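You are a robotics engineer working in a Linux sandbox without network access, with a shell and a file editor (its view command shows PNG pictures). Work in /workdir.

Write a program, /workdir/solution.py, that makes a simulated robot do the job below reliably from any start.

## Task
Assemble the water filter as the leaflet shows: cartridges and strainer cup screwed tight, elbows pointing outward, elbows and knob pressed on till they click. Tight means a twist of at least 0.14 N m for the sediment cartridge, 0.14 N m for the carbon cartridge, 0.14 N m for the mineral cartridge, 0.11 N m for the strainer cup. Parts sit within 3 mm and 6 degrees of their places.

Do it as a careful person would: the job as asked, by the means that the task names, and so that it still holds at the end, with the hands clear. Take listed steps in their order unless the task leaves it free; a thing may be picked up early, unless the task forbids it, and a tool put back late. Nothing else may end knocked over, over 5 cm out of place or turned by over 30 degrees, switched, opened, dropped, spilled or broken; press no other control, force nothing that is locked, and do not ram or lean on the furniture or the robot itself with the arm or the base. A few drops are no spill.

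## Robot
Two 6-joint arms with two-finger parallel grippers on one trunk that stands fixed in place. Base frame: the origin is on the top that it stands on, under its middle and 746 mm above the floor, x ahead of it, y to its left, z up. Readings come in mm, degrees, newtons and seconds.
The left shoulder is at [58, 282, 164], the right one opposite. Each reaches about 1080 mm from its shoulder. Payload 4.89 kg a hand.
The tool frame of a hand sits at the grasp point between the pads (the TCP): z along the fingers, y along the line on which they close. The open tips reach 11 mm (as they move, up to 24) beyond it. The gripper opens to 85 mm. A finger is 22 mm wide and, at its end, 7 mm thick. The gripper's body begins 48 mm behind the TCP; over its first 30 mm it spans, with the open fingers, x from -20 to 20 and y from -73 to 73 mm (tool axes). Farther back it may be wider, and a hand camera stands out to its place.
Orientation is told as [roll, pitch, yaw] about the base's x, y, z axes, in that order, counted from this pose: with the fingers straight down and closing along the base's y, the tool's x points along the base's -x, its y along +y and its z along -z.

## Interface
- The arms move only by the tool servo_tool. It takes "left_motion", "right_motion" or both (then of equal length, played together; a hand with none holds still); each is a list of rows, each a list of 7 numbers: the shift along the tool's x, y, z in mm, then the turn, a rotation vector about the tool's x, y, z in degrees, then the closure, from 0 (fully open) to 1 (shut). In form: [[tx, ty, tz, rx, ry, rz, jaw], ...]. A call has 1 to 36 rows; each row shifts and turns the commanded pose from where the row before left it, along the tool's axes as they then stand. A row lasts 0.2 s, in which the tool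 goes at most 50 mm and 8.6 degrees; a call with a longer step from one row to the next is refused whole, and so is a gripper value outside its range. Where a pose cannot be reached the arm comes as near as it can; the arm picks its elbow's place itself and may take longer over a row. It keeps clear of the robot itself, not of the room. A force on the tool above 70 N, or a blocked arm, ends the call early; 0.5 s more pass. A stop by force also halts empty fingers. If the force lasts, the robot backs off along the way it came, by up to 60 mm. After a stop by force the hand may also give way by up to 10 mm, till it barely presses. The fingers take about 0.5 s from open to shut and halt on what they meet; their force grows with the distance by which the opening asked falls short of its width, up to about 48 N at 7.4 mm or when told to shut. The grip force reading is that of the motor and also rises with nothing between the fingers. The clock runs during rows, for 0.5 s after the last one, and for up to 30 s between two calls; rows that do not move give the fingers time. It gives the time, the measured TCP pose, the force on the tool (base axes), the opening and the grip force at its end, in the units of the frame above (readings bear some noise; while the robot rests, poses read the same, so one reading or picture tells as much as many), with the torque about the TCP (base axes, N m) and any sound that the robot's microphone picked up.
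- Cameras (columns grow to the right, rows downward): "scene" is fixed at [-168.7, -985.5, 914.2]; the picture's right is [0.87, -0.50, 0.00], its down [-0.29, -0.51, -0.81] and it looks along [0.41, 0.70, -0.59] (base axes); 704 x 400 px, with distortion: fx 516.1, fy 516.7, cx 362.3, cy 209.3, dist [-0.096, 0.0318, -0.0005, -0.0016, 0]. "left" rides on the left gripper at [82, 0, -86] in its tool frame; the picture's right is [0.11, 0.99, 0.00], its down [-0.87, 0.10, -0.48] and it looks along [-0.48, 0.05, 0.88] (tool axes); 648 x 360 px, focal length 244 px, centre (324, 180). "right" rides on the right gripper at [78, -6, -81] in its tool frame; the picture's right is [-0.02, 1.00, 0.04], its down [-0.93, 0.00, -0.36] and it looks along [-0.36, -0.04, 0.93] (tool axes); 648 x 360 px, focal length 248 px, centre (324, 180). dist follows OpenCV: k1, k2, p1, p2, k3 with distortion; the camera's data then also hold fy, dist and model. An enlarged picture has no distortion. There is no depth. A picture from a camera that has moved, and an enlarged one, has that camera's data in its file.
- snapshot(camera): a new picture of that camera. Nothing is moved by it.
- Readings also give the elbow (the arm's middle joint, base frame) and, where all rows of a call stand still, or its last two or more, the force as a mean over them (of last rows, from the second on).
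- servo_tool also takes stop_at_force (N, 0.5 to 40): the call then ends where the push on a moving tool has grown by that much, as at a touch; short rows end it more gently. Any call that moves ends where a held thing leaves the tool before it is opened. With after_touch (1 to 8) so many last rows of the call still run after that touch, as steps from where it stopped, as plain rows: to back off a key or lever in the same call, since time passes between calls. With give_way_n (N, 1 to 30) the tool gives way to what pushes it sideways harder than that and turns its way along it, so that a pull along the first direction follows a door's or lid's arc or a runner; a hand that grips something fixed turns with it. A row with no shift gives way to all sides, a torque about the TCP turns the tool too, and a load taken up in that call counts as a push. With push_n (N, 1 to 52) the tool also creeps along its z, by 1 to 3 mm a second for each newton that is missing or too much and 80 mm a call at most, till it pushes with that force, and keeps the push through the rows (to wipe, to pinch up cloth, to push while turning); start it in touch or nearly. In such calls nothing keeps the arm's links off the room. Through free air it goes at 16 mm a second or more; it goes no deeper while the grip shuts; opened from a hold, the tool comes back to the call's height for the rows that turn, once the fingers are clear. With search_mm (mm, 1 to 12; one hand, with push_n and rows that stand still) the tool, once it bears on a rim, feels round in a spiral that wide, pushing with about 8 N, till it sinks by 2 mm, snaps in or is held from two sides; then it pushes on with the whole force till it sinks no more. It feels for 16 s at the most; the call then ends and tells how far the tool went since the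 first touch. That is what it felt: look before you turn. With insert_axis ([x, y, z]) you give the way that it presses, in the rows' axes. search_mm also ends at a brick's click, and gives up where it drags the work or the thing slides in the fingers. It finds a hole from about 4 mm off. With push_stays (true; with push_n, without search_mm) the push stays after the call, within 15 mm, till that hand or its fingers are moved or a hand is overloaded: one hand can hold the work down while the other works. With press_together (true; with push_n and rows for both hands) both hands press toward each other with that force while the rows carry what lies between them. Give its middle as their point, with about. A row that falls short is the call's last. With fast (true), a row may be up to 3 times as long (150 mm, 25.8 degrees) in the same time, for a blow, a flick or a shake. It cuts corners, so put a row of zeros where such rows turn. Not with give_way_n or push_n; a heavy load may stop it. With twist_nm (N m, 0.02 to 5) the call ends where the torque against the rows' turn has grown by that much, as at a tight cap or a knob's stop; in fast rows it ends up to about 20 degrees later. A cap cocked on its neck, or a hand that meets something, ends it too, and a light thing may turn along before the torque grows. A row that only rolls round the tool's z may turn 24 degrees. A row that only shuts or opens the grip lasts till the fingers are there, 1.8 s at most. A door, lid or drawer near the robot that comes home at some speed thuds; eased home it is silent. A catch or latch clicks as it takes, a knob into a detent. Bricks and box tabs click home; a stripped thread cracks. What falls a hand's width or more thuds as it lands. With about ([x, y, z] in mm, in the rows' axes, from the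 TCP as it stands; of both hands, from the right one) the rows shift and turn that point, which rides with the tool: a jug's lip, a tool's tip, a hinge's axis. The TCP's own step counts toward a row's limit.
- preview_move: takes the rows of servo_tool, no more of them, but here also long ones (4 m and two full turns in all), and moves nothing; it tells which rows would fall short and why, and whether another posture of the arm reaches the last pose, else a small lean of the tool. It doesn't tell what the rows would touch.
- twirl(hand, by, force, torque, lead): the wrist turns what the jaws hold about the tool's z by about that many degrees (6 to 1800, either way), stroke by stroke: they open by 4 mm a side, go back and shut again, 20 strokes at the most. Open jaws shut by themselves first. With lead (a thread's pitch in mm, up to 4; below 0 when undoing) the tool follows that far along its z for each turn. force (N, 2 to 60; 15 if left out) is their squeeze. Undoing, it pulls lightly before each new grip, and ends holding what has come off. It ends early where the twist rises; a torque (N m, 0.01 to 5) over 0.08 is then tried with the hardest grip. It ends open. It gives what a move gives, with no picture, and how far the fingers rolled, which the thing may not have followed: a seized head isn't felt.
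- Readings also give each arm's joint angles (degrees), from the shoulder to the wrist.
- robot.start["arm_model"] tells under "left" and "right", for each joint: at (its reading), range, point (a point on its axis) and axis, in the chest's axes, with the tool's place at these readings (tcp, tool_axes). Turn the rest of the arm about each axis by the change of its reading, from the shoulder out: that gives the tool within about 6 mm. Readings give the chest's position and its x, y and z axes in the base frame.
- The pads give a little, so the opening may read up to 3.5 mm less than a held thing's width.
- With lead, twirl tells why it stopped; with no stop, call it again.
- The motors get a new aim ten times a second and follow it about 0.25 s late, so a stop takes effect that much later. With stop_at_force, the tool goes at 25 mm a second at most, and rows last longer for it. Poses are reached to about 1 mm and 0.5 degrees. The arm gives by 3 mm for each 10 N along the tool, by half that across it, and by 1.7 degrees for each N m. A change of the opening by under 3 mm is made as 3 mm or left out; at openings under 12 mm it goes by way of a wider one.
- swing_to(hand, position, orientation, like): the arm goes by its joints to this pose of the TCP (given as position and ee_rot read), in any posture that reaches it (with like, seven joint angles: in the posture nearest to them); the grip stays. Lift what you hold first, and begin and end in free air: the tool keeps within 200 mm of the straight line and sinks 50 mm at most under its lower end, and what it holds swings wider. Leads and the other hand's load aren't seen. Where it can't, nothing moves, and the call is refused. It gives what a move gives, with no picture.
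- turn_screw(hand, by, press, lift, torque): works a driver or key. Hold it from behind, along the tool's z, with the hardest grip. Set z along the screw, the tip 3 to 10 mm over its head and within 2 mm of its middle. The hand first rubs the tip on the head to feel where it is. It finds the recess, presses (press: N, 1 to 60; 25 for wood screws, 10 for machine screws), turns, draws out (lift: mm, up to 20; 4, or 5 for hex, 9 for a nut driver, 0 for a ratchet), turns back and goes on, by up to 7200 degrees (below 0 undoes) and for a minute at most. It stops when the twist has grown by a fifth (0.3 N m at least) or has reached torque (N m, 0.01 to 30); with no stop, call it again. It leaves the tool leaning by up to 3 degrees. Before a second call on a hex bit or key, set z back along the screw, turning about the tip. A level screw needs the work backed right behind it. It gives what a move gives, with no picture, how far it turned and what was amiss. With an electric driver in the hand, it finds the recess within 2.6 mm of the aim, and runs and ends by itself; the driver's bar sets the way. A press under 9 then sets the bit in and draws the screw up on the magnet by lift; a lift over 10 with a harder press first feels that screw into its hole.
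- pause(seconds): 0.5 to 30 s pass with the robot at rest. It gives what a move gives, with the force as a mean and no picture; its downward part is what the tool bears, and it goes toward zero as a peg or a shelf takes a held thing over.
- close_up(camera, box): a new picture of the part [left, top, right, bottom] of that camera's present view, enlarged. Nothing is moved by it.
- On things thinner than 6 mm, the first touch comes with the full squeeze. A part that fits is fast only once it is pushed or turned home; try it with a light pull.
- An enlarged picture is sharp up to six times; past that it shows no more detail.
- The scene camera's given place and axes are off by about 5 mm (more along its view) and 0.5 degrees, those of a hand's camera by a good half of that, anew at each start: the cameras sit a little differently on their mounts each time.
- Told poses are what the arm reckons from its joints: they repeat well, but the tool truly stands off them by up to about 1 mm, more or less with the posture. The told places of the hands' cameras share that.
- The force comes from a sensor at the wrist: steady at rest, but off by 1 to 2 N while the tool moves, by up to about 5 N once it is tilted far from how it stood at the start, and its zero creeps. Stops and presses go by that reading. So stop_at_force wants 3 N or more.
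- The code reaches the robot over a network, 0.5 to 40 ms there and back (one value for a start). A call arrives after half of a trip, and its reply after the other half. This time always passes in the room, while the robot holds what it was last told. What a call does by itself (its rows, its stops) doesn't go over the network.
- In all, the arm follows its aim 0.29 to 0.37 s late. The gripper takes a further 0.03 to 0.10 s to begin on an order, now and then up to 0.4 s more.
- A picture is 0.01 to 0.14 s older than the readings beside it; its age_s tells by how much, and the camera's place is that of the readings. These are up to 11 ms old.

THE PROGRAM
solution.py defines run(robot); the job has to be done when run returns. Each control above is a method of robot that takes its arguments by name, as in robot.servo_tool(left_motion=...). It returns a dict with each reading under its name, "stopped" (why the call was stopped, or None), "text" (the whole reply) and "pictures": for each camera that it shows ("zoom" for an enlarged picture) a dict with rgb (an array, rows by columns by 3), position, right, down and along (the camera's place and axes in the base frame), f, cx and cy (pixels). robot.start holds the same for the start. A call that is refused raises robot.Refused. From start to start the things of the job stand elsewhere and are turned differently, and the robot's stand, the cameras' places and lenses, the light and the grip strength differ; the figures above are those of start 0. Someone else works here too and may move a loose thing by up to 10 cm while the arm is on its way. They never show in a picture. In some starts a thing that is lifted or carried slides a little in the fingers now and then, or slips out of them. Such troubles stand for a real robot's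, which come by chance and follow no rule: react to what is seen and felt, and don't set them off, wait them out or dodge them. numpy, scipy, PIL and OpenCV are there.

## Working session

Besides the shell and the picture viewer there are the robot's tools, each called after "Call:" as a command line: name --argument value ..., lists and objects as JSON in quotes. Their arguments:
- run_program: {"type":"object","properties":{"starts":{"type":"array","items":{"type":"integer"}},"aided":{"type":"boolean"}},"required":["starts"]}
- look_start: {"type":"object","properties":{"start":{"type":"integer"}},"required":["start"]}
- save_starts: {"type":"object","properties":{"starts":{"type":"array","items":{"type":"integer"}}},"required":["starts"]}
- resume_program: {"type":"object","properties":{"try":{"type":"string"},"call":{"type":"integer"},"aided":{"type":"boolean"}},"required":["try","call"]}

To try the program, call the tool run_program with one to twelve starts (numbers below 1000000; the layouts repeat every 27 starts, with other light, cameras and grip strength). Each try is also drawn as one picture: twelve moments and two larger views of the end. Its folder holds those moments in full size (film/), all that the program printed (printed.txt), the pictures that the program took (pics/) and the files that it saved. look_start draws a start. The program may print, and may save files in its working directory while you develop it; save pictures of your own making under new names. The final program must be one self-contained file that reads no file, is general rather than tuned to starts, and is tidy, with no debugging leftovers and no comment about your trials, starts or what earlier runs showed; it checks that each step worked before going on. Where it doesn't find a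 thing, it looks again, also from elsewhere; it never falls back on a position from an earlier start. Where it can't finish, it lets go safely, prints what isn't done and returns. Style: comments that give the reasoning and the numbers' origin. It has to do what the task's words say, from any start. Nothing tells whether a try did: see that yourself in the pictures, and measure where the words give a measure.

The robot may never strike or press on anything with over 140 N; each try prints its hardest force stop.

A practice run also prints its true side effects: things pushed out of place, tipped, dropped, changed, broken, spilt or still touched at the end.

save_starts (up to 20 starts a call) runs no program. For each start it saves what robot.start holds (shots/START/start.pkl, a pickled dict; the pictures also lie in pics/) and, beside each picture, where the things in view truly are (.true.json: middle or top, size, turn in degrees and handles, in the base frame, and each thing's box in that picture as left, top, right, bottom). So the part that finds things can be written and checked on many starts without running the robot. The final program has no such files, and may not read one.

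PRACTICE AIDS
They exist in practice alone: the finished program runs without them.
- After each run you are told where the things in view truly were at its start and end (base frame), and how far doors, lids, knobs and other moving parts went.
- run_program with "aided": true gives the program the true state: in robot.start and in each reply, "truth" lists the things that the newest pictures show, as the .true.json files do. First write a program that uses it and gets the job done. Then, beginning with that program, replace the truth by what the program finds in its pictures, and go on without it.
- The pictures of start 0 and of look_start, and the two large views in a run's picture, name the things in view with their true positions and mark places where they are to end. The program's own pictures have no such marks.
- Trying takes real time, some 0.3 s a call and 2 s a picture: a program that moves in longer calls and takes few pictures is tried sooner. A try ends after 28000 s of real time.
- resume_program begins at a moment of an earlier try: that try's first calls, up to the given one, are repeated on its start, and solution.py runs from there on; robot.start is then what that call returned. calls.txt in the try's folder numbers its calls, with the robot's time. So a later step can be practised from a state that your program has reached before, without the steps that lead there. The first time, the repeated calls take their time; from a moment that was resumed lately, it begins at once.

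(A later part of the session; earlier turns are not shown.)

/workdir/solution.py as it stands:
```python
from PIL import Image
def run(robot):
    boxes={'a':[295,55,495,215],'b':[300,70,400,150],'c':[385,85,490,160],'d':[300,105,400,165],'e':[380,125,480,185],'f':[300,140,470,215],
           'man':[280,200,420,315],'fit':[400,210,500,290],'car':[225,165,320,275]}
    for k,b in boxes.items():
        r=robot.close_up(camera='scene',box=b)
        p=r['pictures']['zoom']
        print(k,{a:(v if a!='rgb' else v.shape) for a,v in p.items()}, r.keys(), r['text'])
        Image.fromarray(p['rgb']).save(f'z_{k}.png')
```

Call:
run_program --starts '[7]'

```text
start 7: the program ran to its end; ended at 1 s after 9 calls; force stops 0; side effects: none; picture: runs/004_start7/film.png
truly, at the start (base frame, mm): filter manifold middle [288.0, 72.0, 18.0], turned 75.0 degrees; mesh strainer middle [383.0, -122.0, 18.0], turned 168.0 degrees; sediment cartridge middle [395.0, 320.0, 59.0], turned 76.0 degrees; carbon cartridge middle [309.0, 317.0, 59.0], turned -7.0 degrees; mineral cartridge middle [262.0, 275.0, 27.0], turned 79.0 degrees; strainer cup middle [322.0, -172.0, 19.0], turned 72.0 degrees; red elbow middle [368.0, -229.0, 12.0], turned 78.0 degrees; blue elbow middle [395.0, -181.0, 12.0], turned 173.0 degrees; flow knob middle [263.0, -234.0, 15.0], turned 57.0 degrees; water filter leaflet middle [590.0, 53.0, 125.0], turned -95.0 degrees; fittings board middle [329.0, -177.0, 1.0], turned -93.0 degrees
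truly, at the end (base frame, mm): filter manifold middle [288.0, 72.0, 18.0], turned 75.0 degrees; mesh strainer middle [383.0, -122.0, 18.0], turned 168.0 degrees; sediment cartridge middle [395.0, 320.0, 59.0], turned 76.0 degrees; carbon cartridge middle [309.0, 317.0, 59.0], turned -7.0 degrees; mineral cartridge middle [262.0, 275.0, 27.0], turned 79.0 degrees; strainer cup middle [322.0, -172.0, 19.0], turned 72.0 degrees; red elbow middle [368.0, -229.0, 12.0], turned 78.0 degrees; blue elbow middle [395.0, -181.0, 12.0], turned 173.0 degrees; flow knob middle [263.0, -234.0, 15.0], turned 57.0 degrees; water filter leaflet middle [590.0, 53.0, 125.0], turned -95.0 degrees; fittings board middle [329.0, -177.0, 1.0], turned -93.0 degrees
, '5.12 times; it has an f, cx and cy of its own', 'pictures']) 5.12 times; it has an f, cx and cy of its own
d {'position': array([  63.7,    4.2, 1053.2]), 'right': array([ 0.2481, -0.9687,  0.    ]), 'down': array([-0.9088, -0.2327, -0.3464]), 'along': array([ 0.3356,  0.0859, -0.9381]), 'f': 2727.0, 'cx': 373.6, 'cy': 606.2, 'age_s': 0.062, 'rgb': (397, 704, 3)} dict_keys(['stopped', 'text', '6.54 times; it has an f, cx and cy of its own', 'pictures']) 6.54 times; it has an f, cx and cy of its own
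e {'position': array([  63.7,    4.2, 1053.2]), 'right': array([ 0.2481, -0.9687,  0.    ]), 'down': array([-0.9088, -0.2327, -0.3464]), 'along': array([ 0.3356,  0.0859, -0.9381]), 'f': 2706.6, 'cx': -151.9, 'cy': 474.4, 'age_s': 0.069, 'rgb': (397, 704, 3)} dict_keys(['stopped', 'text', '6.49 times; it has an f, cx and cy of its own', 'pictures']) 6.49 times; it has an f, cx and cy of its own
f {'position': array([  63.7,    4.2, 1053.2]), 'right': array([ 0.2481, -0.9687,  0.    ]), 'down': array([-0.9088, -0.2327, -0.3464]), 'along': array([ 0.3356,  0.0859, -0.9381]), 'f': 1711.4, 'cx': 219.4, 'cy': 279.6, 'age_s': 0.087, 'rgb': (397, 704, 3)} dict_keys(['stopped', 'text', '4.10 times; it has an f, cx and cy of its own', 'pictures']) 4.10 times; it has an f, cx and cy of its own
man {'position': array([  63.7,    4.2, 1053.2]), 'right': array([ 0.2481, -0.9687,  0.    ]), 'down': array([-0.9088, -0.2327, -0.3464]), 'along': array([ 0.3356,  0.0859, -0.9381]), 'f': 1424.1, 'cx': 363.1, 'cy': -10.2, 'age_s': 0.094, 'rgb': (397, 704, 3)} dict_keys(['stopped', 'text', '3.41 times; it has an f, cx and cy of its own', 'pictures']) 3.41 times; it has an f, cx and cy of its own
fit {'position': array([  63.7,    4.2, 1053.2]), 'right': array([ 0.2481, -0.9687,  0.    ]), 'down': array([-0.9088, -0.2327, -0.3464]), 'along': array([ 0.3356,  0.0859, -0.9381]), 'f': 2026.1, 'cx': -125.2, 'cy': -63.1, 'age_s': 0.111, 'rgb': (397, 704, 3)} dict_keys(['stopped', 'text', '4.86 times; it has an f, cx and cy of its own', 'pictures']) 4.86 times; it has an f, cx and cy of its own
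car {'position': array([  63.7,    4.2, 1053.2]), 'right': array([ 0.2481, -0.9687,  0.    ]), 'down': array([-0.9088, -0.2327, -0.3464]), 'along': array([ 0.3356,  0.0859, -0.9381]), 'f': 1486.5, 'cx': 642.7, 'cy': 115.4, 'age_s': 0.071, 'rgb': (397, 704, 3)} dict_keys(['stopped', 'text', '3.56 times; it has an f, cx and cy of its own', 'pictures']) 3.56 times; it has an f, cx and cy of its own
```

```bash
cd /workdir && ls runs/004_start7 && cat > mont.py <<'E'
import sys
from PIL import Image, ImageDraw
def mont(files,cols,out='/tmp/a.png',scale=1.0,label=True):
    ims=[Image.open(f).convert('RGB') for f in files]
    ims=[im.resize((int(im.width*scale),int(im.height*scale)),Image.LANCZOS) for im in ims]
    w=max(i.width for i in ims);h=max(i.height for i in ims)
    rows=(len(ims)+cols-1)//cols
    W=Image.new('RGB',(w*cols,h*rows))
    d=ImageDraw.Draw(W)
    for i,im in enumerate(ims):
        W.paste(im,((i%cols)*w,(i//cols)*h))
        if label: d.text(((i%cols)*w+3,(i//cols)*h+2),files[i].replace('runs/','')[-40:],fill=(255,0,255))
    W.save(out)
if __name__=='__main__':
    mont(sys.argv[3:],int(sys.argv[1]),scale=float(sys.argv[2]))
E
python3 mont.py 2 1 runs/004_start7/z_[a-f].png
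```

```text
calls.txt
film
film.png
pics
printed.txt
solution.py
z_a.png
z_b.png
z_c.png
z_car.png
z_d.png
z_e.png
z_f.png
z_fit.png
z_man.png
```

View /tmp/a.png

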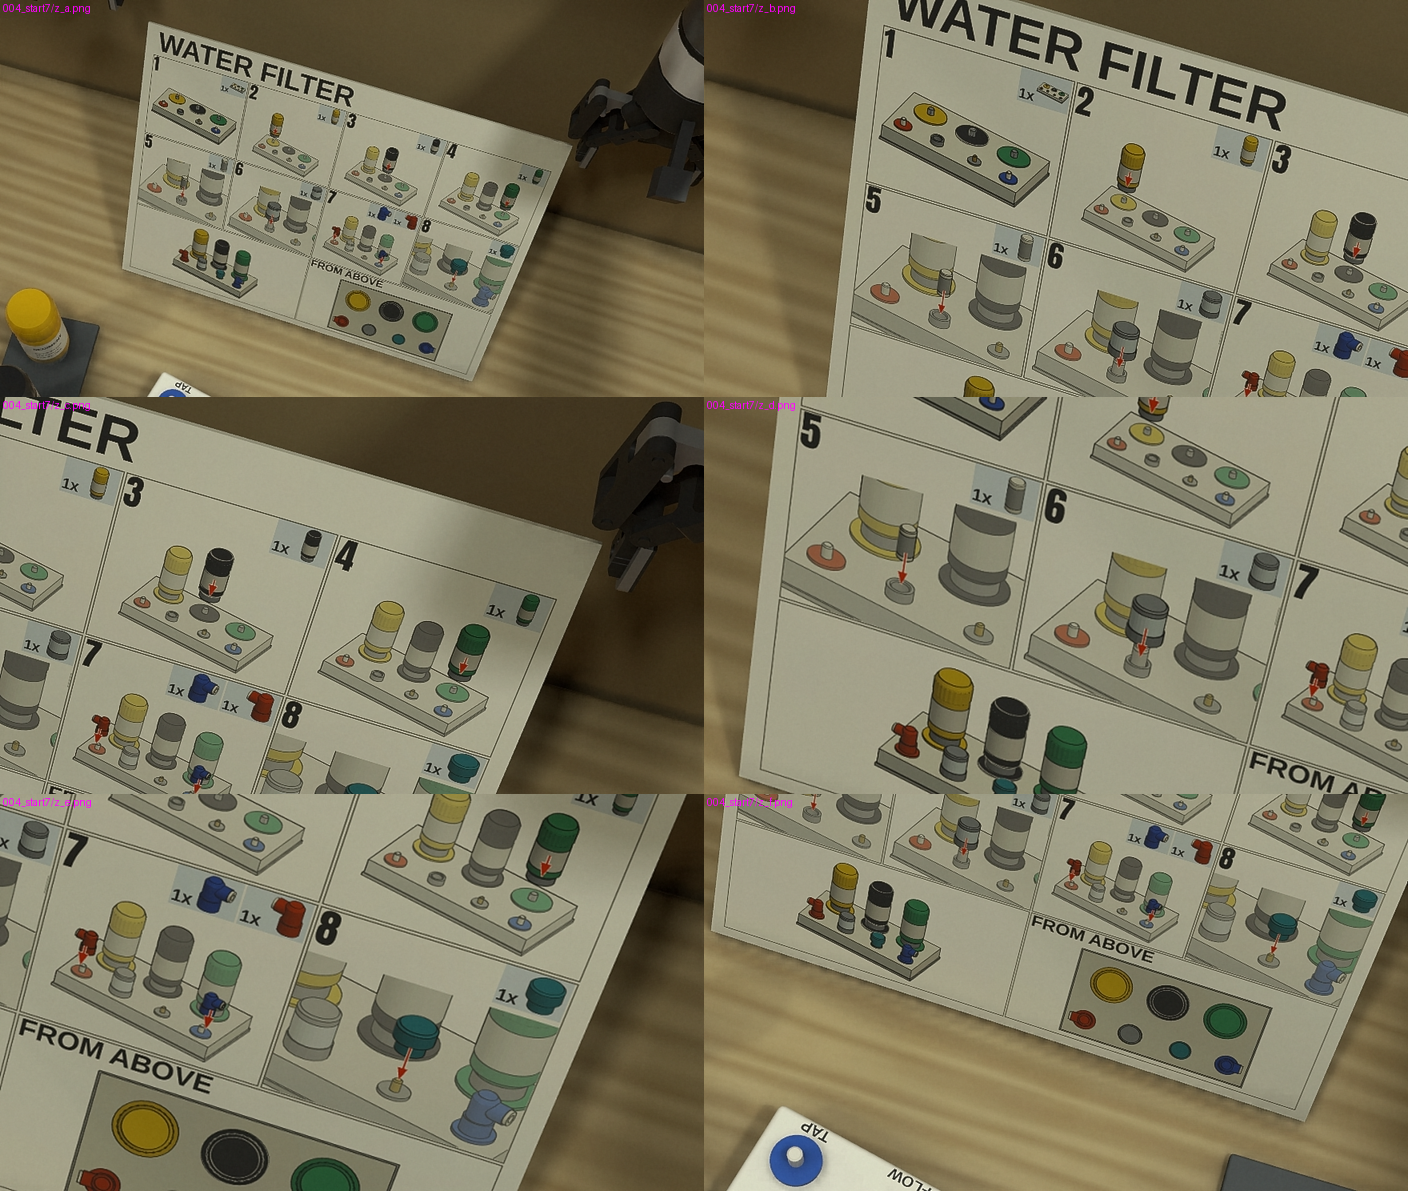

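```bash
cd /workdir && python3 mont.py 2 1 runs/004_start7/z_{man,fit,car}.png; cat runs/004_start7/calls.txt
```

```text
1 0.0 s close_up
2 0.2 s close_up
3 0.3 s close_up
4 0.5 s close_up
5 0.6 s close_up
6 0.8 s close_up
7 0.9 s close_up
8 1.1 s close_up
9 1.2 s close_up
```

View /tmp/a.png

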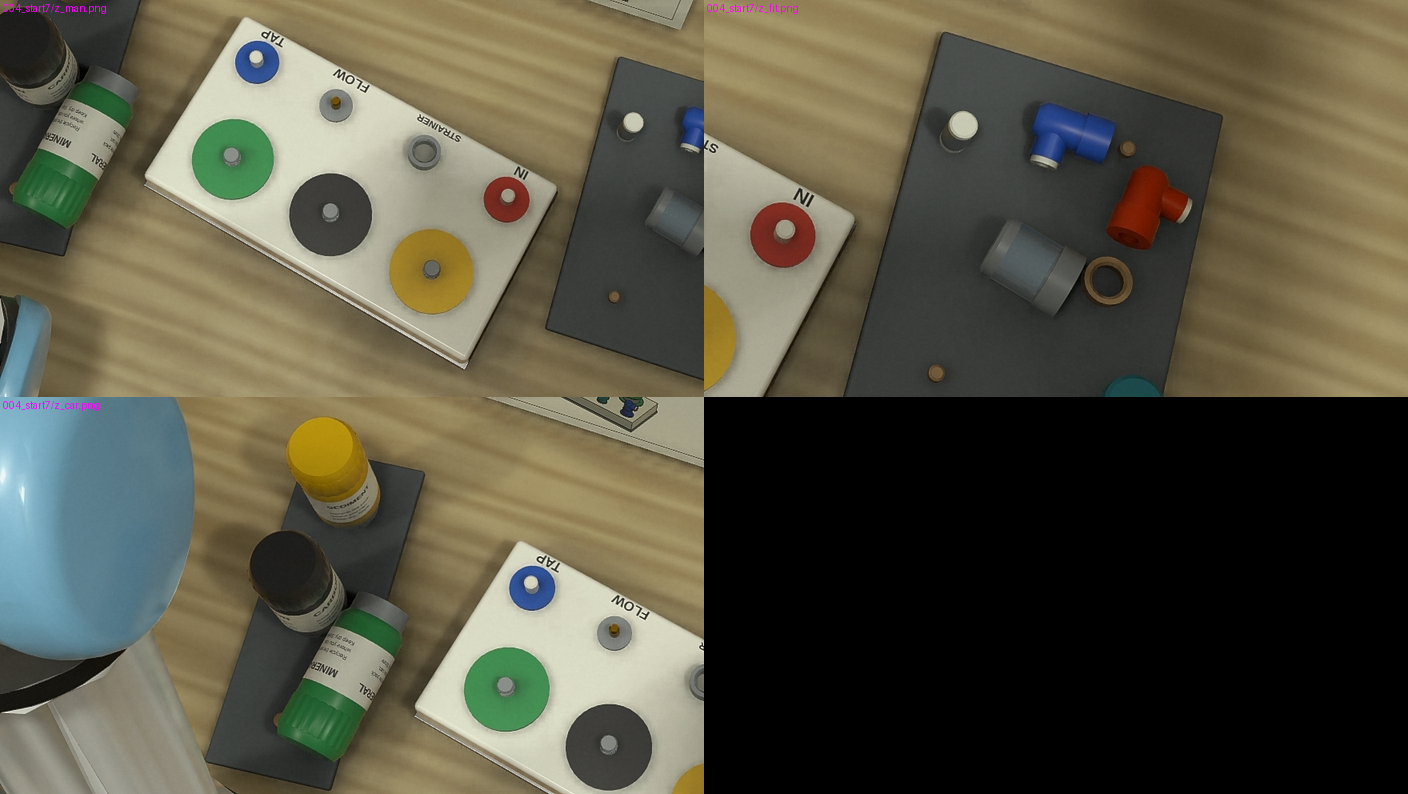

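View /workdir/runs/004_start7/film.png

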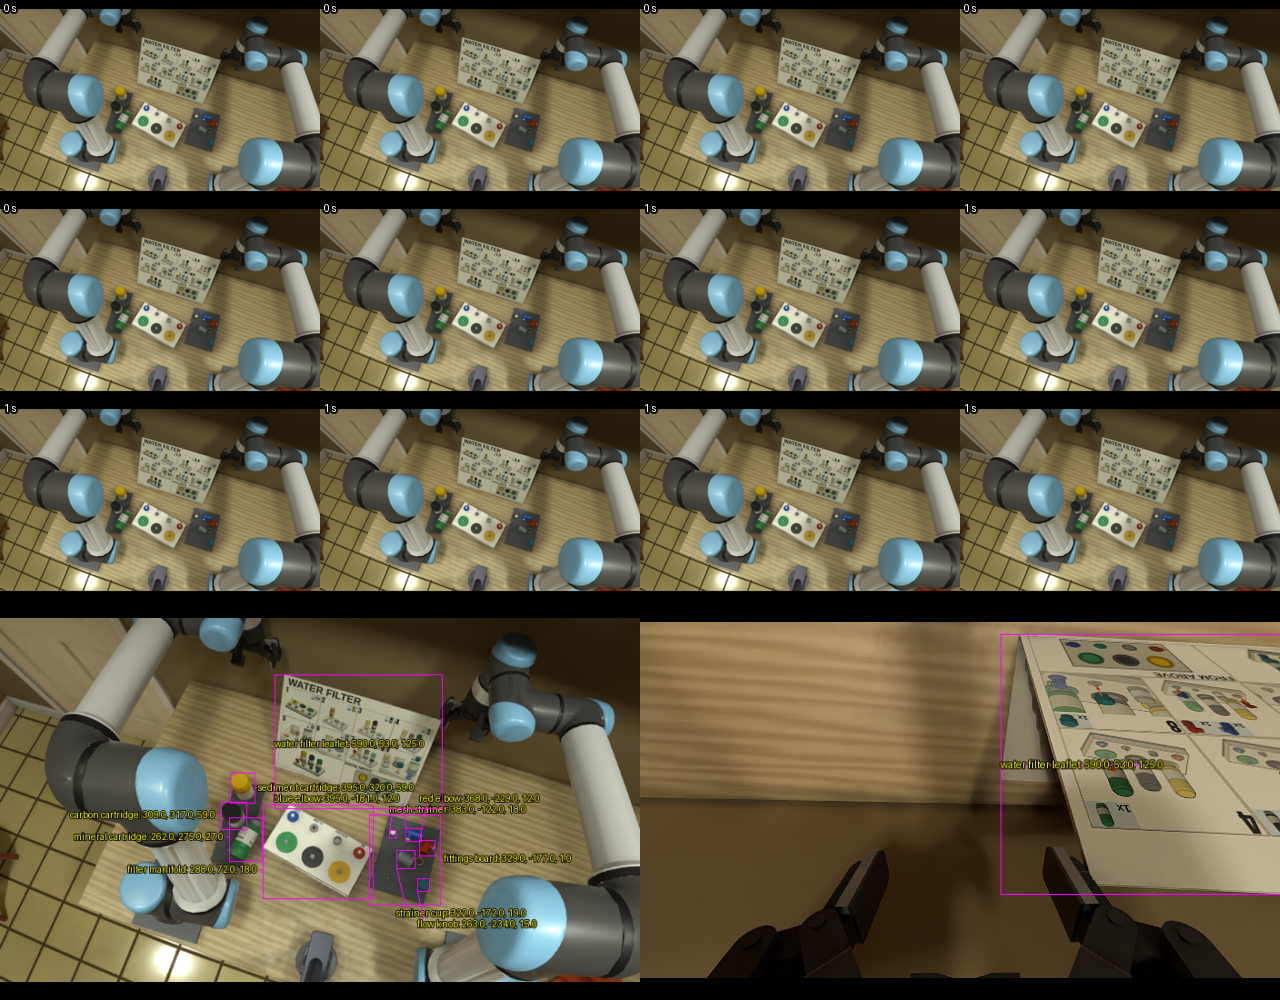

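```bash
cd /workdir && python3 - <<'E'
import json,pickle,collections
import numpy as np
S=collections.defaultdict(collections.Counter)
for i in list(range(29))+[54]:
    T={}
    for c in ['scene','left','right']:
        for t in json.load(open(f'shots/{i}/pics/000_{c}.true.json'))['things']: T[t['name']]=t
    for n,t in T.items(): S[n][tuple(t['size'])]+=1
    s=pickle.load(open(f'shots/{i}/start.pkl','rb'))
    out=[]
    for h in ['left','right']:
        p=s['pictures'][h]; R=np.diag([-1,1,-1.])
        out.append(f"{np.round(R@(p['position']-s[h+'_position']))} {np.round(R@p['along'],2)} f{p['f']} {p['rgb'].shape[:2]} {'dist' in p} base{s['arm_model'][h]['point'][0]}")
    print(i,T['filter manifold']['foot_top_z'],*out,s['pictures']['scene']['rgb'].shape[:2])
for n in S: print(n,dict(S[n]))
E
```

```text
0 [-6.0, 46.0] [ 81.  -2. -86.] [-0.48  0.05  0.88] f243.5 (360, 648) False base[60.0, 420.0, 0.0] [ 78.  -6. -82.] [-0.36 -0.04  0.93] f247.9 (360, 648) False base[60.0, -420.0, 0.0] (400, 704)
1 [-1.0, 52.0] [ 85.  -0. -85.] [-0.5  -0.06  0.86] f249.7 (360, 648) False base[60.0, 420.0, 0.0] [ 80.  -2. -86.] [-0.37 -0.05  0.93] f215.9 (360, 648) False base[60.0, -420.0, 0.0] (400, 704)
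2 [-3.0, 46.0] [ 77.  -7. -80.] [-0.35  0.07  0.93] f226.0 (360, 648) False base[60.0, 420.0, 0.0] [ 82.  -6. -81.] [-0.44 -0.05  0.9 ] f252.4 (360, 648) False base[60.0, -420.0, 0.0] (400, 704)
3 [-5.0, 45.0] [ 75.  -2. -80.] [-0.44 -0.02  0.9 ] f245.9 (360, 648) False base[60.0, 420.0, 0.0] [ 83.   2. -82.] [-0.46 -0.03  0.88] f211.0 (360, 648) False base[60.0, -420.0, 0.0] (400, 704)
4 [-1.0, 48.0] [ 82.  -1. -84.] [-0.4  -0.05  0.91] f218.5 (360, 648) False base[60.0, 420.0, 0.0] [ 85.   0. -86.] [-0.45 -0.    0.89] f230.1 (360, 648) False base[60.0, -420.0, 0.0] (400, 704)
5 [-8.0, 40.0] [ 85.   0. -85.] [-0.35  0.02  0.93] f204.4 (360, 648) False base[60.0, 420.0, 0.0] [ 81.  -1. -85.] [-0.37  0.07  0.93] f238.3 (360, 648) False base[60.0, -420.0, 0.0] (400, 704)
6 [-8.0, 45.0] [ 76.  -2. -84.] [-0.49 -0.03  0.87] f202.6 (360, 648) False base[60.0, 420.0, 0.0] [ 73.  -2. -81.] [-0.47 -0.05  0.88] f209.8 (360, 648) False base[60.0, -420.0, 0.0] (400, 704)
7 [-8.0, 45.0] [ 82.  -7. -83.] [-0.37 -0.    0.93] f215.3 (360, 648) False base[60.0, 420.0, 0.0] [ 78.  -0. -81.] [-0.42 -0.03  0.91] f229.1 (360, 648) False base[60.0, -420.0, 0.0] (400, 704)
8 [-9.0, 41.0] [ 81.  -4. -82.] [-0.42  0.01  0.91] f246.4 (360, 648) False base[60.0, 420.0, 0.0] [ 80.   3. -86.] [-0.43  0.03  0.9 ] f237.3 (360, 648) False base[60.0, -420.0, 0.0] (400, 704)
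9 [0.0, 48.0] [ 81.  -2. -86.] [-0.38  0.01  0.93] f214.8 (360, 648) False base[60.0, 420.0, 0.0] [ 78.  -0. -81.] [-0.41  0.06  0.91] f214.1 (360, 648) False base[60.0, -420.0, 0.0] (400, 704)
10 [-3.0, 44.0] [ 84.  -5. -84.] [-0.44 -0.04  0.9 ] f211.2 (360, 648) False base[60.0, 420.0, 0.0] [ 74.   3. -81.] [-0.49  0.04  0.87] f248.3 (360, 648) False base[60.0, -420.0, 0.0] (400, 704)
11 [-10.0, 42.0] [ 76.  -3. -84.] [-0.49  0.    0.87] f202.3 (360, 648) False base[60.0, 420.0, 0.0] [ 83.   5. -82.] [-0.38 -0.01  0.92] f222.5 (360, 648) False base[60.0, -420.0, 0.0] (400, 704)
12 [-3.0, 45.0] [ 78.  -1. -81.] [-0.46 -0.03  0.89] f223.5 (360, 648) False base[60.0, 420.0, 0.0] [ 81.  -2. -84.] [-0.39 -0.02  0.92] f201.5 (360, 648) False base[60.0, -420.0, 0.0] (400, 704)
13 [-9.0, 39.0] [ 78.  -5. -86.] [-0.41 -0.02  0.91] f211.3 (360, 648) False base[60.0, 420.0, 0.0] [ 76.   3. -81.] [-0.48  0.04  0.88] f227.8 (360, 648) False base[60.0, -420.0, 0.0] (400, 704)
14 [-6.0, 45.0] [ 76.  -6. -81.] [-0.37  0.01  0.93] f239.4 (360, 648) False base[60.0, 420.0, 0.0] [ 78.  -2. -82.] [-0.42  0.06  0.91] f250.1 (360, 648) False base[60.0, -420.0, 0.0] (400, 704)
15 [-4.0, 48.0] [ 81.   4. -81.] [-0.38 -0.03  0.93] f208.6 (360, 648) False base[60.0, 420.0, 0.0] [ 79.   4. -85.] [-0.44 -0.06  0.9 ] f250.8 (360, 648) False base[60.0, -420.0, 0.0] (400, 704)
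16 [-8.0, 39.0] [ 73.  -3. -81.] [-0.45 -0.04  0.89] f238.4 (360, 648) False base[60.0, 420.0, 0.0] [ 84.   5. -85.] [-0.49 -0.03  0.87] f223.2 (360, 648) False base[60.0, -420.0, 0.0] (400, 704)
17 [-10.0, 36.0] [ 76.   2. -86.] [-0.5  -0.05  0.87] f205.7 (360, 648) False base[60.0, 420.0, 0.0] [ 78.  -3. -82.] [-0.4   0.06  0.92] f223.4 (360, 648) False base[60.0, -420.0, 0.0] (400, 704)
18 [-9.0, 39.0] [ 81.  -6. -84.] [-0.43  0.04  0.9 ] f215.4 (360, 648) False base[60.0, 420.0, 0.0] [ 77.   2. -81.] [-0.4   0.02  0.92] f225.3 (360, 648) False base[60.0, -420.0, 0.0] (400, 704)
19 [-7.0, 43.0] [ 77.  -1. -80.] [-0.48  0.    0.88] f212.4 (360, 648) False base[60.0, 420.0, 0.0] [ 78.   5. -81.] [-0.36  0.04  0.93] f207.8 (360, 648) False base[60.0, -420.0, 0.0] (400, 704)
20 [-2.0, 49.0] [ 85.   2. -86.] [-0.35  0.06  0.93] f230.6 (360, 648) False base[60.0, 420.0, 0.0] [ 82.  -4. -86.] [-0.46  0.04  0.89] f215.2 (360, 648) False base[60.0, -420.0, 0.0] (400, 704)
21 [-6.0, 43.0] [ 79.  -2. -85.] [-0.43 -0.01  0.9 ] f218.4 (360, 648) False base[60.0, 420.0, 0.0] [ 84.   2. -86.] [-0.44 -0.05  0.9 ] f250.2 (360, 648) False base[60.0, -420.0, 0.0] (400, 704)
22 [-6.0, 45.0] [ 82.  -1. -83.] [-0.37 -0.01  0.93] f212.9 (360, 648) False base[60.0, 420.0, 0.0] [ 73.   3. -80.] [-0.49  0.06  0.87] f243.8 (360, 648) False base[60.0, -420.0, 0.0] (400, 704)
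23 [-7.0, 39.0] [ 79.  -4. -82.] [-0.37  0.05  0.93] f216.5 (360, 648) False base[60.0, 420.0, 0.0] [ 77.  -4. -82.] [-0.43 -0.03  0.9 ] f239.3 (360, 648) False base[60.0, -420.0, 0.0] (400, 704)
24 [-2.0, 48.0] [ 83.   1. -83.] [-0.42  0.07  0.91] f209.5 (360, 648) False base[60.0, 420.0, 0.0] [ 79.  -6. -80.] [-0.36  0.04  0.93] f212.3 (360, 648) False base[60.0, -420.0, 0.0] (400, 704)
25 [-3.0, 48.0] [ 81.  -7. -82.] [-0.43  0.05  0.9 ] f245.5 (360, 648) False base[60.0, 420.0, 0.0] [ 79.   1. -80.] [-0.48 -0.01  0.88] f203.2 (360, 648) False base[60.0, -420.0, 0.0] (400, 704)
26 [-6.0, 45.0] [ 78.   4. -81.] [-0.36 -0.01  0.93] f216.6 (360, 648) False base[60.0, 420.0, 0.0] [ 82.   3. -85.] [-0.4  -0.01  0.92] f252.2 (360, 648) False base[60.0, -420.0, 0.0] (400, 704)
27 [-6.0, 46.0] [ 76.   0. -87.] [-0.38  0.03  0.92] f201.9 (360, 648) False base[60.0, 420.0, 0.0] [ 80.   6. -83.] [-0.4   0.    0.91] f235.1 (360, 648) False base[60.0, -420.0, 0.0] (400, 704)
28 [-1.0, 52.0] [ 82.  -3. -83.] [-0.4   0.04  0.92] f214.3 (360, 648) False base[60.0, 420.0, 0.0] [ 76.   2. -82.] [-0.49  0.    0.87] f206.3 (360, 648) False base[60.0, -420.0, 0.0] (400, 704)
54 [-6.0, 46.0] [ 85.  -8. -84.] [-0.48  0.05  0.87] f223.6 (360, 648) False base[60.0, 420.0, 0.0] [ 79.   3. -81.] [-0.47  0.02  0.88] f250.0 (360, 648) False base[60.0, -420.0, 0.0] (400, 704)
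filter manifold {(274.0, 149.0, 52.0): 3, (282.0, 154.0, 53.0): 2, (262.0, 143.0, 50.0): 1, (263.0, 144.0, 50.0): 1, (261.0, 142.0, 49.0): 1, (257.0, 140.0, 49.0): 1, (279.0, 152.0, 53.0): 1, (277.0, 151.0, 52.0): 1, (260.0, 142.0, 49.0): 1, (255.0, 139.0, 48.0): 2, (245.0, 134.0, 46.0): 1, (272.0, 148.0, 52.0): 1, (254.0, 139.0, 48.0): 1, (256.0, 140.0, 48.0): 1, (269.0, 147.0, 51.0): 2, (274.0, 150.0, 52.0): 1, (248.0, 136.0, 47.0): 1, (244.0, 133.0, 46.0): 2, (264.0, 144.0, 50.0): 1, (270.0, 147.0, 51.0): 2, (259.0, 141.0, 49.0): 1, (266.0, 145.0, 50.0): 1, (271.0, 148.0, 51.0): 1}
mesh strainer {(15.0, 15.0, 33.0): 4, (15.0, 15.0, 34.0): 4, (14.0, 14.0, 32.0): 5, (14.0, 14.0, 31.0): 6, (13.0, 13.0, 30.0): 4, (14.0, 14.0, 33.0): 6, (13.0, 13.0, 31.0): 1}
sediment cartridge {(50.0, 50.0, 114.0): 4, (51.0, 51.0, 118.0): 2, (48.0, 48.0, 109.0): 1, (48.0, 48.0, 110.0): 2, (47.0, 47.0, 109.0): 1, (47.0, 47.0, 107.0): 2, (51.0, 51.0, 116.0): 1, (50.0, 50.0, 115.0): 1, (47.0, 47.0, 108.0): 2, (46.0, 46.0, 106.0): 3, (45.0, 45.0, 102.0): 1, (49.0, 49.0, 113.0): 3, (49.0, 49.0, 112.0): 3, (45.0, 45.0, 104.0): 1, (44.0, 44.0, 102.0): 2, (48.0, 48.0, 111.0): 1}
carbon cartridge {(50.0, 50.0, 114.0): 4, (51.0, 51.0, 118.0): 2, (48.0, 48.0, 109.0): 1, (48.0, 48.0, 110.0): 2, (47.0, 47.0, 109.0): 1, (47.0, 47.0, 107.0): 2, (51.0, 51.0, 116.0): 1, (50.0, 50.0, 115.0): 1, (47.0, 47.0, 108.0): 2, (46.0, 46.0, 106.0): 3, (45.0, 45.0, 102.0): 1, (49.0, 49.0, 113.0): 3, (49.0, 49.0, 112.0): 3, (45.0, 45.0, 104.0): 1, (44.0, 44.0, 102.0): 2, (48.0, 48.0, 111.0): 1}
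mineral cartridge {(50.0, 50.0, 114.0): 3, (51.0, 51.0, 118.0): 2, (48.0, 48.0, 109.0): 1, (48.0, 48.0, 110.0): 2, (47.0, 47.0, 109.0): 1, (47.0, 47.0, 107.0): 2, (51.0, 51.0, 116.0): 1, (50.0, 50.0, 115.0): 1, (47.0, 47.0, 108.0): 2, (46.0, 46.0, 106.0): 3, (45.0, 45.0, 102.0): 1, (49.0, 49.0, 113.0): 3, (49.0, 49.0, 112.0): 3, (45.0, 45.0, 104.0): 1, (44.0, 44.0, 102.0): 2, (48.0, 48.0, 111.0): 1}
strainer cup {(35.0, 35.0, 44.0): 4, (36.0, 36.0, 45.0): 2, (34.0, 34.0, 42.0): 4, (34.0, 34.0, 41.0): 1, (33.0, 33.0, 41.0): 6, (36.0, 36.0, 44.0): 2, (32.0, 32.0, 39.0): 1, (35.0, 35.0, 43.0): 6, (33.0, 33.0, 40.0): 1, (32.0, 32.0, 40.0): 1, (31.0, 31.0, 39.0): 2}
red elbow {(35.0, 24.0, 39.0): 4, (36.0, 25.0, 41.0): 2, (33.0, 23.0, 38.0): 4, (33.0, 22.0, 37.0): 1, (35.0, 24.0, 40.0): 3, (33.0, 23.0, 37.0): 2, (32.0, 22.0, 37.0): 4, (31.0, 21.0, 35.0): 3, (34.0, 23.0, 39.0): 3, (32.0, 22.0, 36.0): 1, (34.0, 24.0, 39.0): 2, (34.0, 23.0, 38.0): 1}
blue elbow {(35.0, 24.0, 39.0): 4, (36.0, 25.0, 41.0): 2, (33.0, 23.0, 38.0): 4, (33.0, 22.0, 37.0): 1, (35.0, 24.0, 40.0): 3, (33.0, 23.0, 37.0): 2, (32.0, 22.0, 37.0): 4, (31.0, 21.0, 35.0): 3, (34.0, 23.0, 39.0): 3, (32.0, 22.0, 36.0): 1, (34.0, 24.0, 39.0): 2, (34.0, 23.0, 38.0): 1}
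flow knob {(31.0, 31.0, 27.0): 9, (32.0, 32.0, 28.0): 3, (30.0, 30.0, 26.0): 6, (29.0, 29.0, 25.0): 6, (28.0, 28.0, 24.0): 3, (31.0, 31.0, 26.0): 2}
water filter leaflet {(420.0, 193.0, 265.0): 30}
cartridge board {(93.0, 249.0, 18.0): 3, (89.0, 239.0, 17.0): 1, (90.0, 239.0, 17.0): 1, (89.0, 237.0, 17.0): 1, (95.0, 254.0, 18.0): 1, (89.0, 236.0, 17.0): 1, (87.0, 232.0, 16.0): 2, (84.0, 223.0, 16.0): 1, (87.0, 231.0, 16.0): 1, (92.0, 245.0, 17.0): 2, (94.0, 249.0, 18.0): 1, (90.0, 240.0, 17.0): 1, (88.0, 235.0, 17.0): 1, (92.0, 246.0, 17.0): 1, (91.0, 242.0, 17.0): 1, (92.0, 247.0, 17.0): 1, (96.0, 256.0, 18.0): 1}
fittings board {(160.0, 224.0, 18.0): 2, (149.0, 209.0, 17.0): 1, (148.0, 207.0, 17.0): 1, (146.0, 205.0, 17.0): 1, (159.0, 222.0, 18.0): 1, (157.0, 220.0, 18.0): 1, (145.0, 203.0, 16.0): 2, (155.0, 216.0, 18.0): 1, (145.0, 204.0, 16.0): 1, (153.0, 214.0, 17.0): 3, (156.0, 218.0, 18.0): 1, (141.0, 198.0, 16.0): 1, (150.0, 210.0, 17.0): 1, (147.0, 206.0, 17.0): 1, (154.0, 215.0, 17.0): 1, (138.0, 194.0, 16.0): 1, (151.0, 211.0, 17.0): 1, (154.0, 216.0, 17.0): 1, (155.0, 218.0, 18.0): 2}
```

```bash
cd /workdir && python3 mont.py 3 0.9 shots/{1,3,9,13,15,17,19,22,24}/pics/000_scene.png
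```

```text
(no output)
```

View /tmp/a.png

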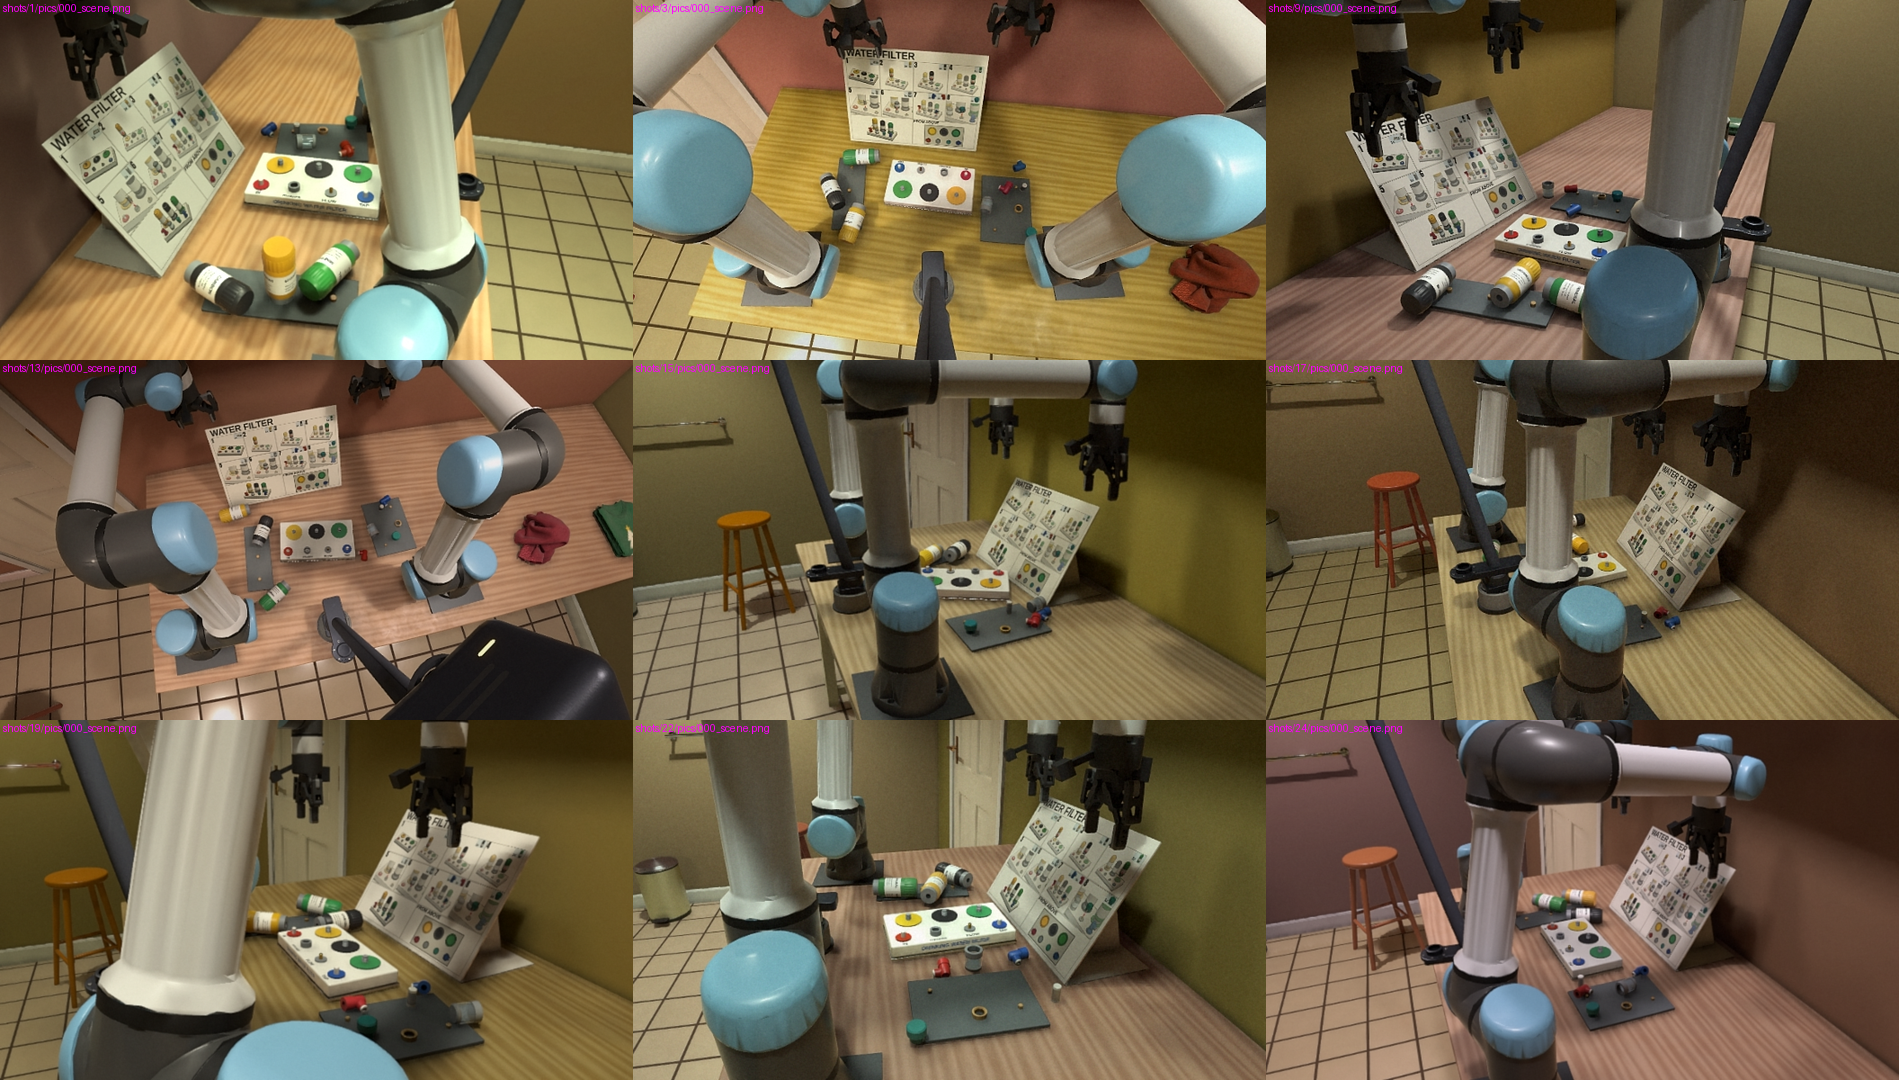

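```bash
mkdir -p /workdir/src /workdir/exp && cd /workdir && cat > exp/base0.py <<'E'
import math, time, pickle
import numpy as np
from scipy.spatial.transform import Rotation
DOWN=np.diag([-1.,1.,-1.])
def rot(axis,deg):
    a=np.asarray(axis,float); return Rotation.from_rotvec(a/np.linalg.norm(a)*math.radians(deg)).as_matrix()
X,Y,Z=np.eye(3)
def pose(R,p):
    T=np.eye(4);T[:3,:3]=R;T[:3,3]=p;return T
class Bot:
    def __init__(s,robot):
        s.robot=robot; s.r=dict(robot.start); s.jaw={h:0.0 for h in('left','right')}
    def T(s,h):
        return pose(Rotation.from_euler('xyz',s.r[h+'_ee_rot'],degrees=True).as_matrix()@DOWN,s.r[h+'_position'])
    def call(s,name,**k):
        r=getattr(s.robot,name)(**k); s.r.update(r); return r
    def rows(s,h,T1,step=40,turn=7.5):
        T0=s.T(h); rv=Rotation.from_matrix(T0[:3,:3].T@T1[:3,:3]).as_rotvec(degrees=True); d=T1[:3,3]-T0[:3,3]
        n=max(1,math.ceil(max(np.linalg.norm(d)/step,np.linalg.norm(rv)/turn)))
        R=T0[:3,:3];out=[]
        for i in range(n):
            out.append([*map(float,R.T@d/n),*map(float,rv/n),s.jaw[h]]); R=R@Rotation.from_rotvec(rv/n,degrees=True).as_matrix()
        return out
    def go(s,h,p,R=None,step=40,turn=7.5,**k):
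        T1=pose(s.T(h)[:3,:3] if R is None else R,p)
        rows=s.rows(h,T1,step,turn)
        for i in range(0,len(rows),36):
            r=s.call('servo_tool',**{h+'_motion':rows[i:i+36]},**k)
            if r['stopped']: break
        T=s.T(h)
        print('go',h,np.round(p,1),'err',np.round(T[:3,3]-p,1),round(np.degrees(Rotation.from_matrix(T[:3,:3].T@T1[:3,:3]).magnitude()),2),'F',r[h+'_contact_force'],'w',r[h+'_gripper_width'],r['stopped'])
        return r
    def grip(s,h,w):
        s.jaw[h]=float(np.clip(1-w/85,0,1)); r=s.call('servo_tool',**{h+'_motion':[[0,0,0,0,0,0,s.jaw[h]]]*2})
        print('grip',h,w,r[h+'_gripper_width'],r[h+'_grip_force'],r[h+'_contact_force']); return r
E
cat > exp/e1.py <<'E'
def run(robot):
    b=Bot(robot)
    print(robot.start.get('truth'))
    for h in('left','right'):
        p=np.array(b.r[h+'_position']);p[2]=340
        t=time.time(); r=b.go(h,p); print(time.time()-t, list(r.keys()), list(r.get('pictures',{}).keys()))
    print(r['text'])
    b.go('left',[400,330,300]); b.go('right',[400,-250,300])
    for i in range(3):
        r=b.call('servo_tool',left_motion=[[0]*7]); print(r['clock'],r['left_position'],r['left_ee_rot'],r['left_joint angles'])
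    b.go('left',[380,100,250],rot(Y,25)@DOWN)
    t=time.time(); r=b.call('snapshot',camera='left'); print(time.time()-t,r['text'],list(r.keys()))
    t=time.time(); r=b.call('close_up',camera='left',box=[162,90,486,270]); print(time.time()-t,r['text'])
    r=b.call('close_up',camera='left',box=[0,0,648,360]); print(time.time()-t,r['text'])
    t=time.time(); r=robot.preview_move(right_motion=[[240,-77,280,0,0,0,0]]); print(time.time()-t,r)
    t=time.time(); r=robot.preview_move(right_motion=[[100,0,100,0,0,0,0]]); print(time.time()-t,r)
    r=b.call('pause',seconds=0.5); print(r['text'])
E
cat exp/base0.py exp/e1.py > solution.py
```

```text
(no output)
```

Call:
run_program --starts '[7]' --aided true

```text
start 7: the program ran to its end; ended at 12 s after 14 calls; force stops 0; side effects: none; picture: runs/005_start7/film.png
truly, at the start (base frame, mm): filter manifold middle [288.0, 72.0, 18.0], turned 75.0 degrees; mesh strainer middle [383.0, -122.0, 18.0], turned 168.0 degrees; sediment cartridge middle [395.0, 320.0, 59.0], turned 76.0 degrees; carbon cartridge middle [309.0, 317.0, 59.0], turned -7.0 degrees; mineral cartridge middle [262.0, 275.0, 27.0], turned 79.0 degrees; strainer cup middle [322.0, -172.0, 19.0], turned 72.0 degrees; red elbow middle [368.0, -229.0, 12.0], turned 78.0 degrees; blue elbow middle [395.0, -181.0, 12.0], turned 173.0 degrees; flow knob middle [263.0, -234.0, 15.0], turned 57.0 degrees; water filter leaflet middle [590.0, 53.0, 125.0], turned -95.0 degrees; fittings board middle [329.0, -177.0, 1.0], turned -93.0 degrees
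truly, at the end (base frame, mm): filter manifold middle [288.0, 72.0, 18.0], turned 75.0 degrees; mesh strainer middle [383.0, -122.0, 18.0], turned 168.0 degrees; sediment cartridge middle [395.0, 320.0, 59.0], turned 76.0 degrees; carbon cartridge middle [309.0, 317.0, 59.0], turned -7.0 degrees; mineral cartridge middle [262.0, 275.0, 27.0], turned 79.0 degrees; strainer cup middle [322.0, -172.0, 19.0], turned 72.0 degrees; red elbow middle [368.0, -229.0, 12.0], turned 78.0 degrees; blue elbow middle [395.0, -181.0, 12.0], turned 173.0 degrees; flow knob middle [263.0, -234.0, 15.0], turned 57.0 degrees; water filter leaflet middle [590.0, 53.0, 125.0], turned -95.0 degrees; fittings board middle [329.0, -177.0, 1.0], turned -93.0 degrees; cartridge board middle [309.0, 317.0, 1.0], turned -88.0 degrees
row is in reach': '', 'truth': [{'name': 'filter manifold', 'centre': [288.0, 72.0, 18.0], 'size': [277.0, 151.0, 52.0], 'yaw': 75.0, 'tilt': 0, 'foot_top_z': [-8.0, 45.0]}, {'name': 'mesh strainer', 'centre': [383.0, -122.0, 18.0], 'size': [15.0, 15.0, 34.0], 'yaw': 168.0, 'tilt': 0, 'foot_top_z': [2.0, 35.0]}, {'name': 'sediment cartridge', 'centre': [395.0, 320.0, 59.0], 'size': [50.0, 50.0, 115.0], 'yaw': 76.0, 'tilt': 0, 'foot_top_z': [2.0, 117.0]}, {'name': 'carbon cartridge', 'centre': [309.0, 317.0, 59.0], 'size': [50.0, 50.0, 115.0], 'yaw': -7.0, 'tilt': 0, 'foot_top_z': [2.0, 117.0]}, {'name': 'mineral cartridge', 'centre': [262.0, 275.0, 27.0], 'size': [50.0, 50.0, 115.0], 'yaw': 79.0, 'tilt': 90, 'foot_top_z': [-2.0, 55.0]}, {'name': 'strainer cup', 'centre': [322.0, -172.0, 19.0], 'size': [36.0, 36.0, 44.0], 'yaw': 72.0, 'tilt': 92, 'foot_top_z': [0.0, 38.0]}, {'name': 'red elbow', 'centre': [368.0, -229.0, 12.0], 'size': [35.0, 24.0, 40.0], 'yaw': 78.0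, 'tilt': 94, 'foot_top_z': [-3.0, 28.0]}, {'name': 'blue elbow', 'centre': [395.0, -181.0, 12.0], 'size': [35.0, 24.0, 40.0], 'yaw': 173.0, 'tilt': 94, 'foot_top_z': [-3.0, 28.0]}, {'name': 'flow knob', 'centre': [263.0, -234.0, 15.0], 'size': [31.0, 31.0, 27.0], 'yaw': 57.0, 'tilt': 0, 'foot_top_z': [2.0, 29.0]}, {'name': 'water filter leaflet', 'centre': [590.0, 53.0, 125.0], 'size': [420.0, 193.0, 265.0], 'yaw': -95.0, 'tilt': 0, 'foot_top_z': [-8.0, 257.0]}, {'name': 'fittings board', 'centre': [329.0, -177.0, 1.0], 'size': [157.0, 220.0, 18.0], 'yaw': -93.0, 'tilt': 0, 'foot_top_z': [-8.0, 10.0]}, {'name': 'cartridge board', 'centre': [309.0, 317.0, 1.0], 'size': [94.0, 252.0, 18.0], 'yaw': -88.0, 'tilt': 0, 'foot_top_z': [-8.0, 10.0]}], 'pictures': {}}
clock: 12.0
left_position: [379.6, 100.2, 250.1]
left_ee_rot: [0.0, 25.1, 0.1]
left_contact_force: [0.6, 1.5, -0.4]
left_mean force: [0.61, 1.21, -0.55]
left_torque: [-0.22, 0.1, 0.09]
left_gripper_width: 85.0
left_grip_force: 0.1
left_joint angles: [22.4, 4.9, 0.0, 96.6, 78.2, 80.6, 20.6]
left_elbow: [90.9, 400.0, 587.0]
right_position: [399.8, -249.8, 300.0]
right_ee_rot: [0.0, 0.1, 0.0]
right_contact_force: [0.1, 0.3, -0.5]
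right_mean force: [0.08, 0.25, -0.59]
right_torque: [-0.05, 0.01, -0.02]
right_gripper_width: 85.0
right_grip_force: 0.1
right_joint angles: [5.9, -18.5, 0.0, 112.2, 93.5, 90.0, 6.0]
right_elbow: [-75.1, -427.0, 567.1]
chest position: [-0.3, -0.1, 164.0]
chest axes: [[1.0, 0.0, 0.0], [0.0, 1.0, 0.0], [0.0, 0.0, 1.0]]
```

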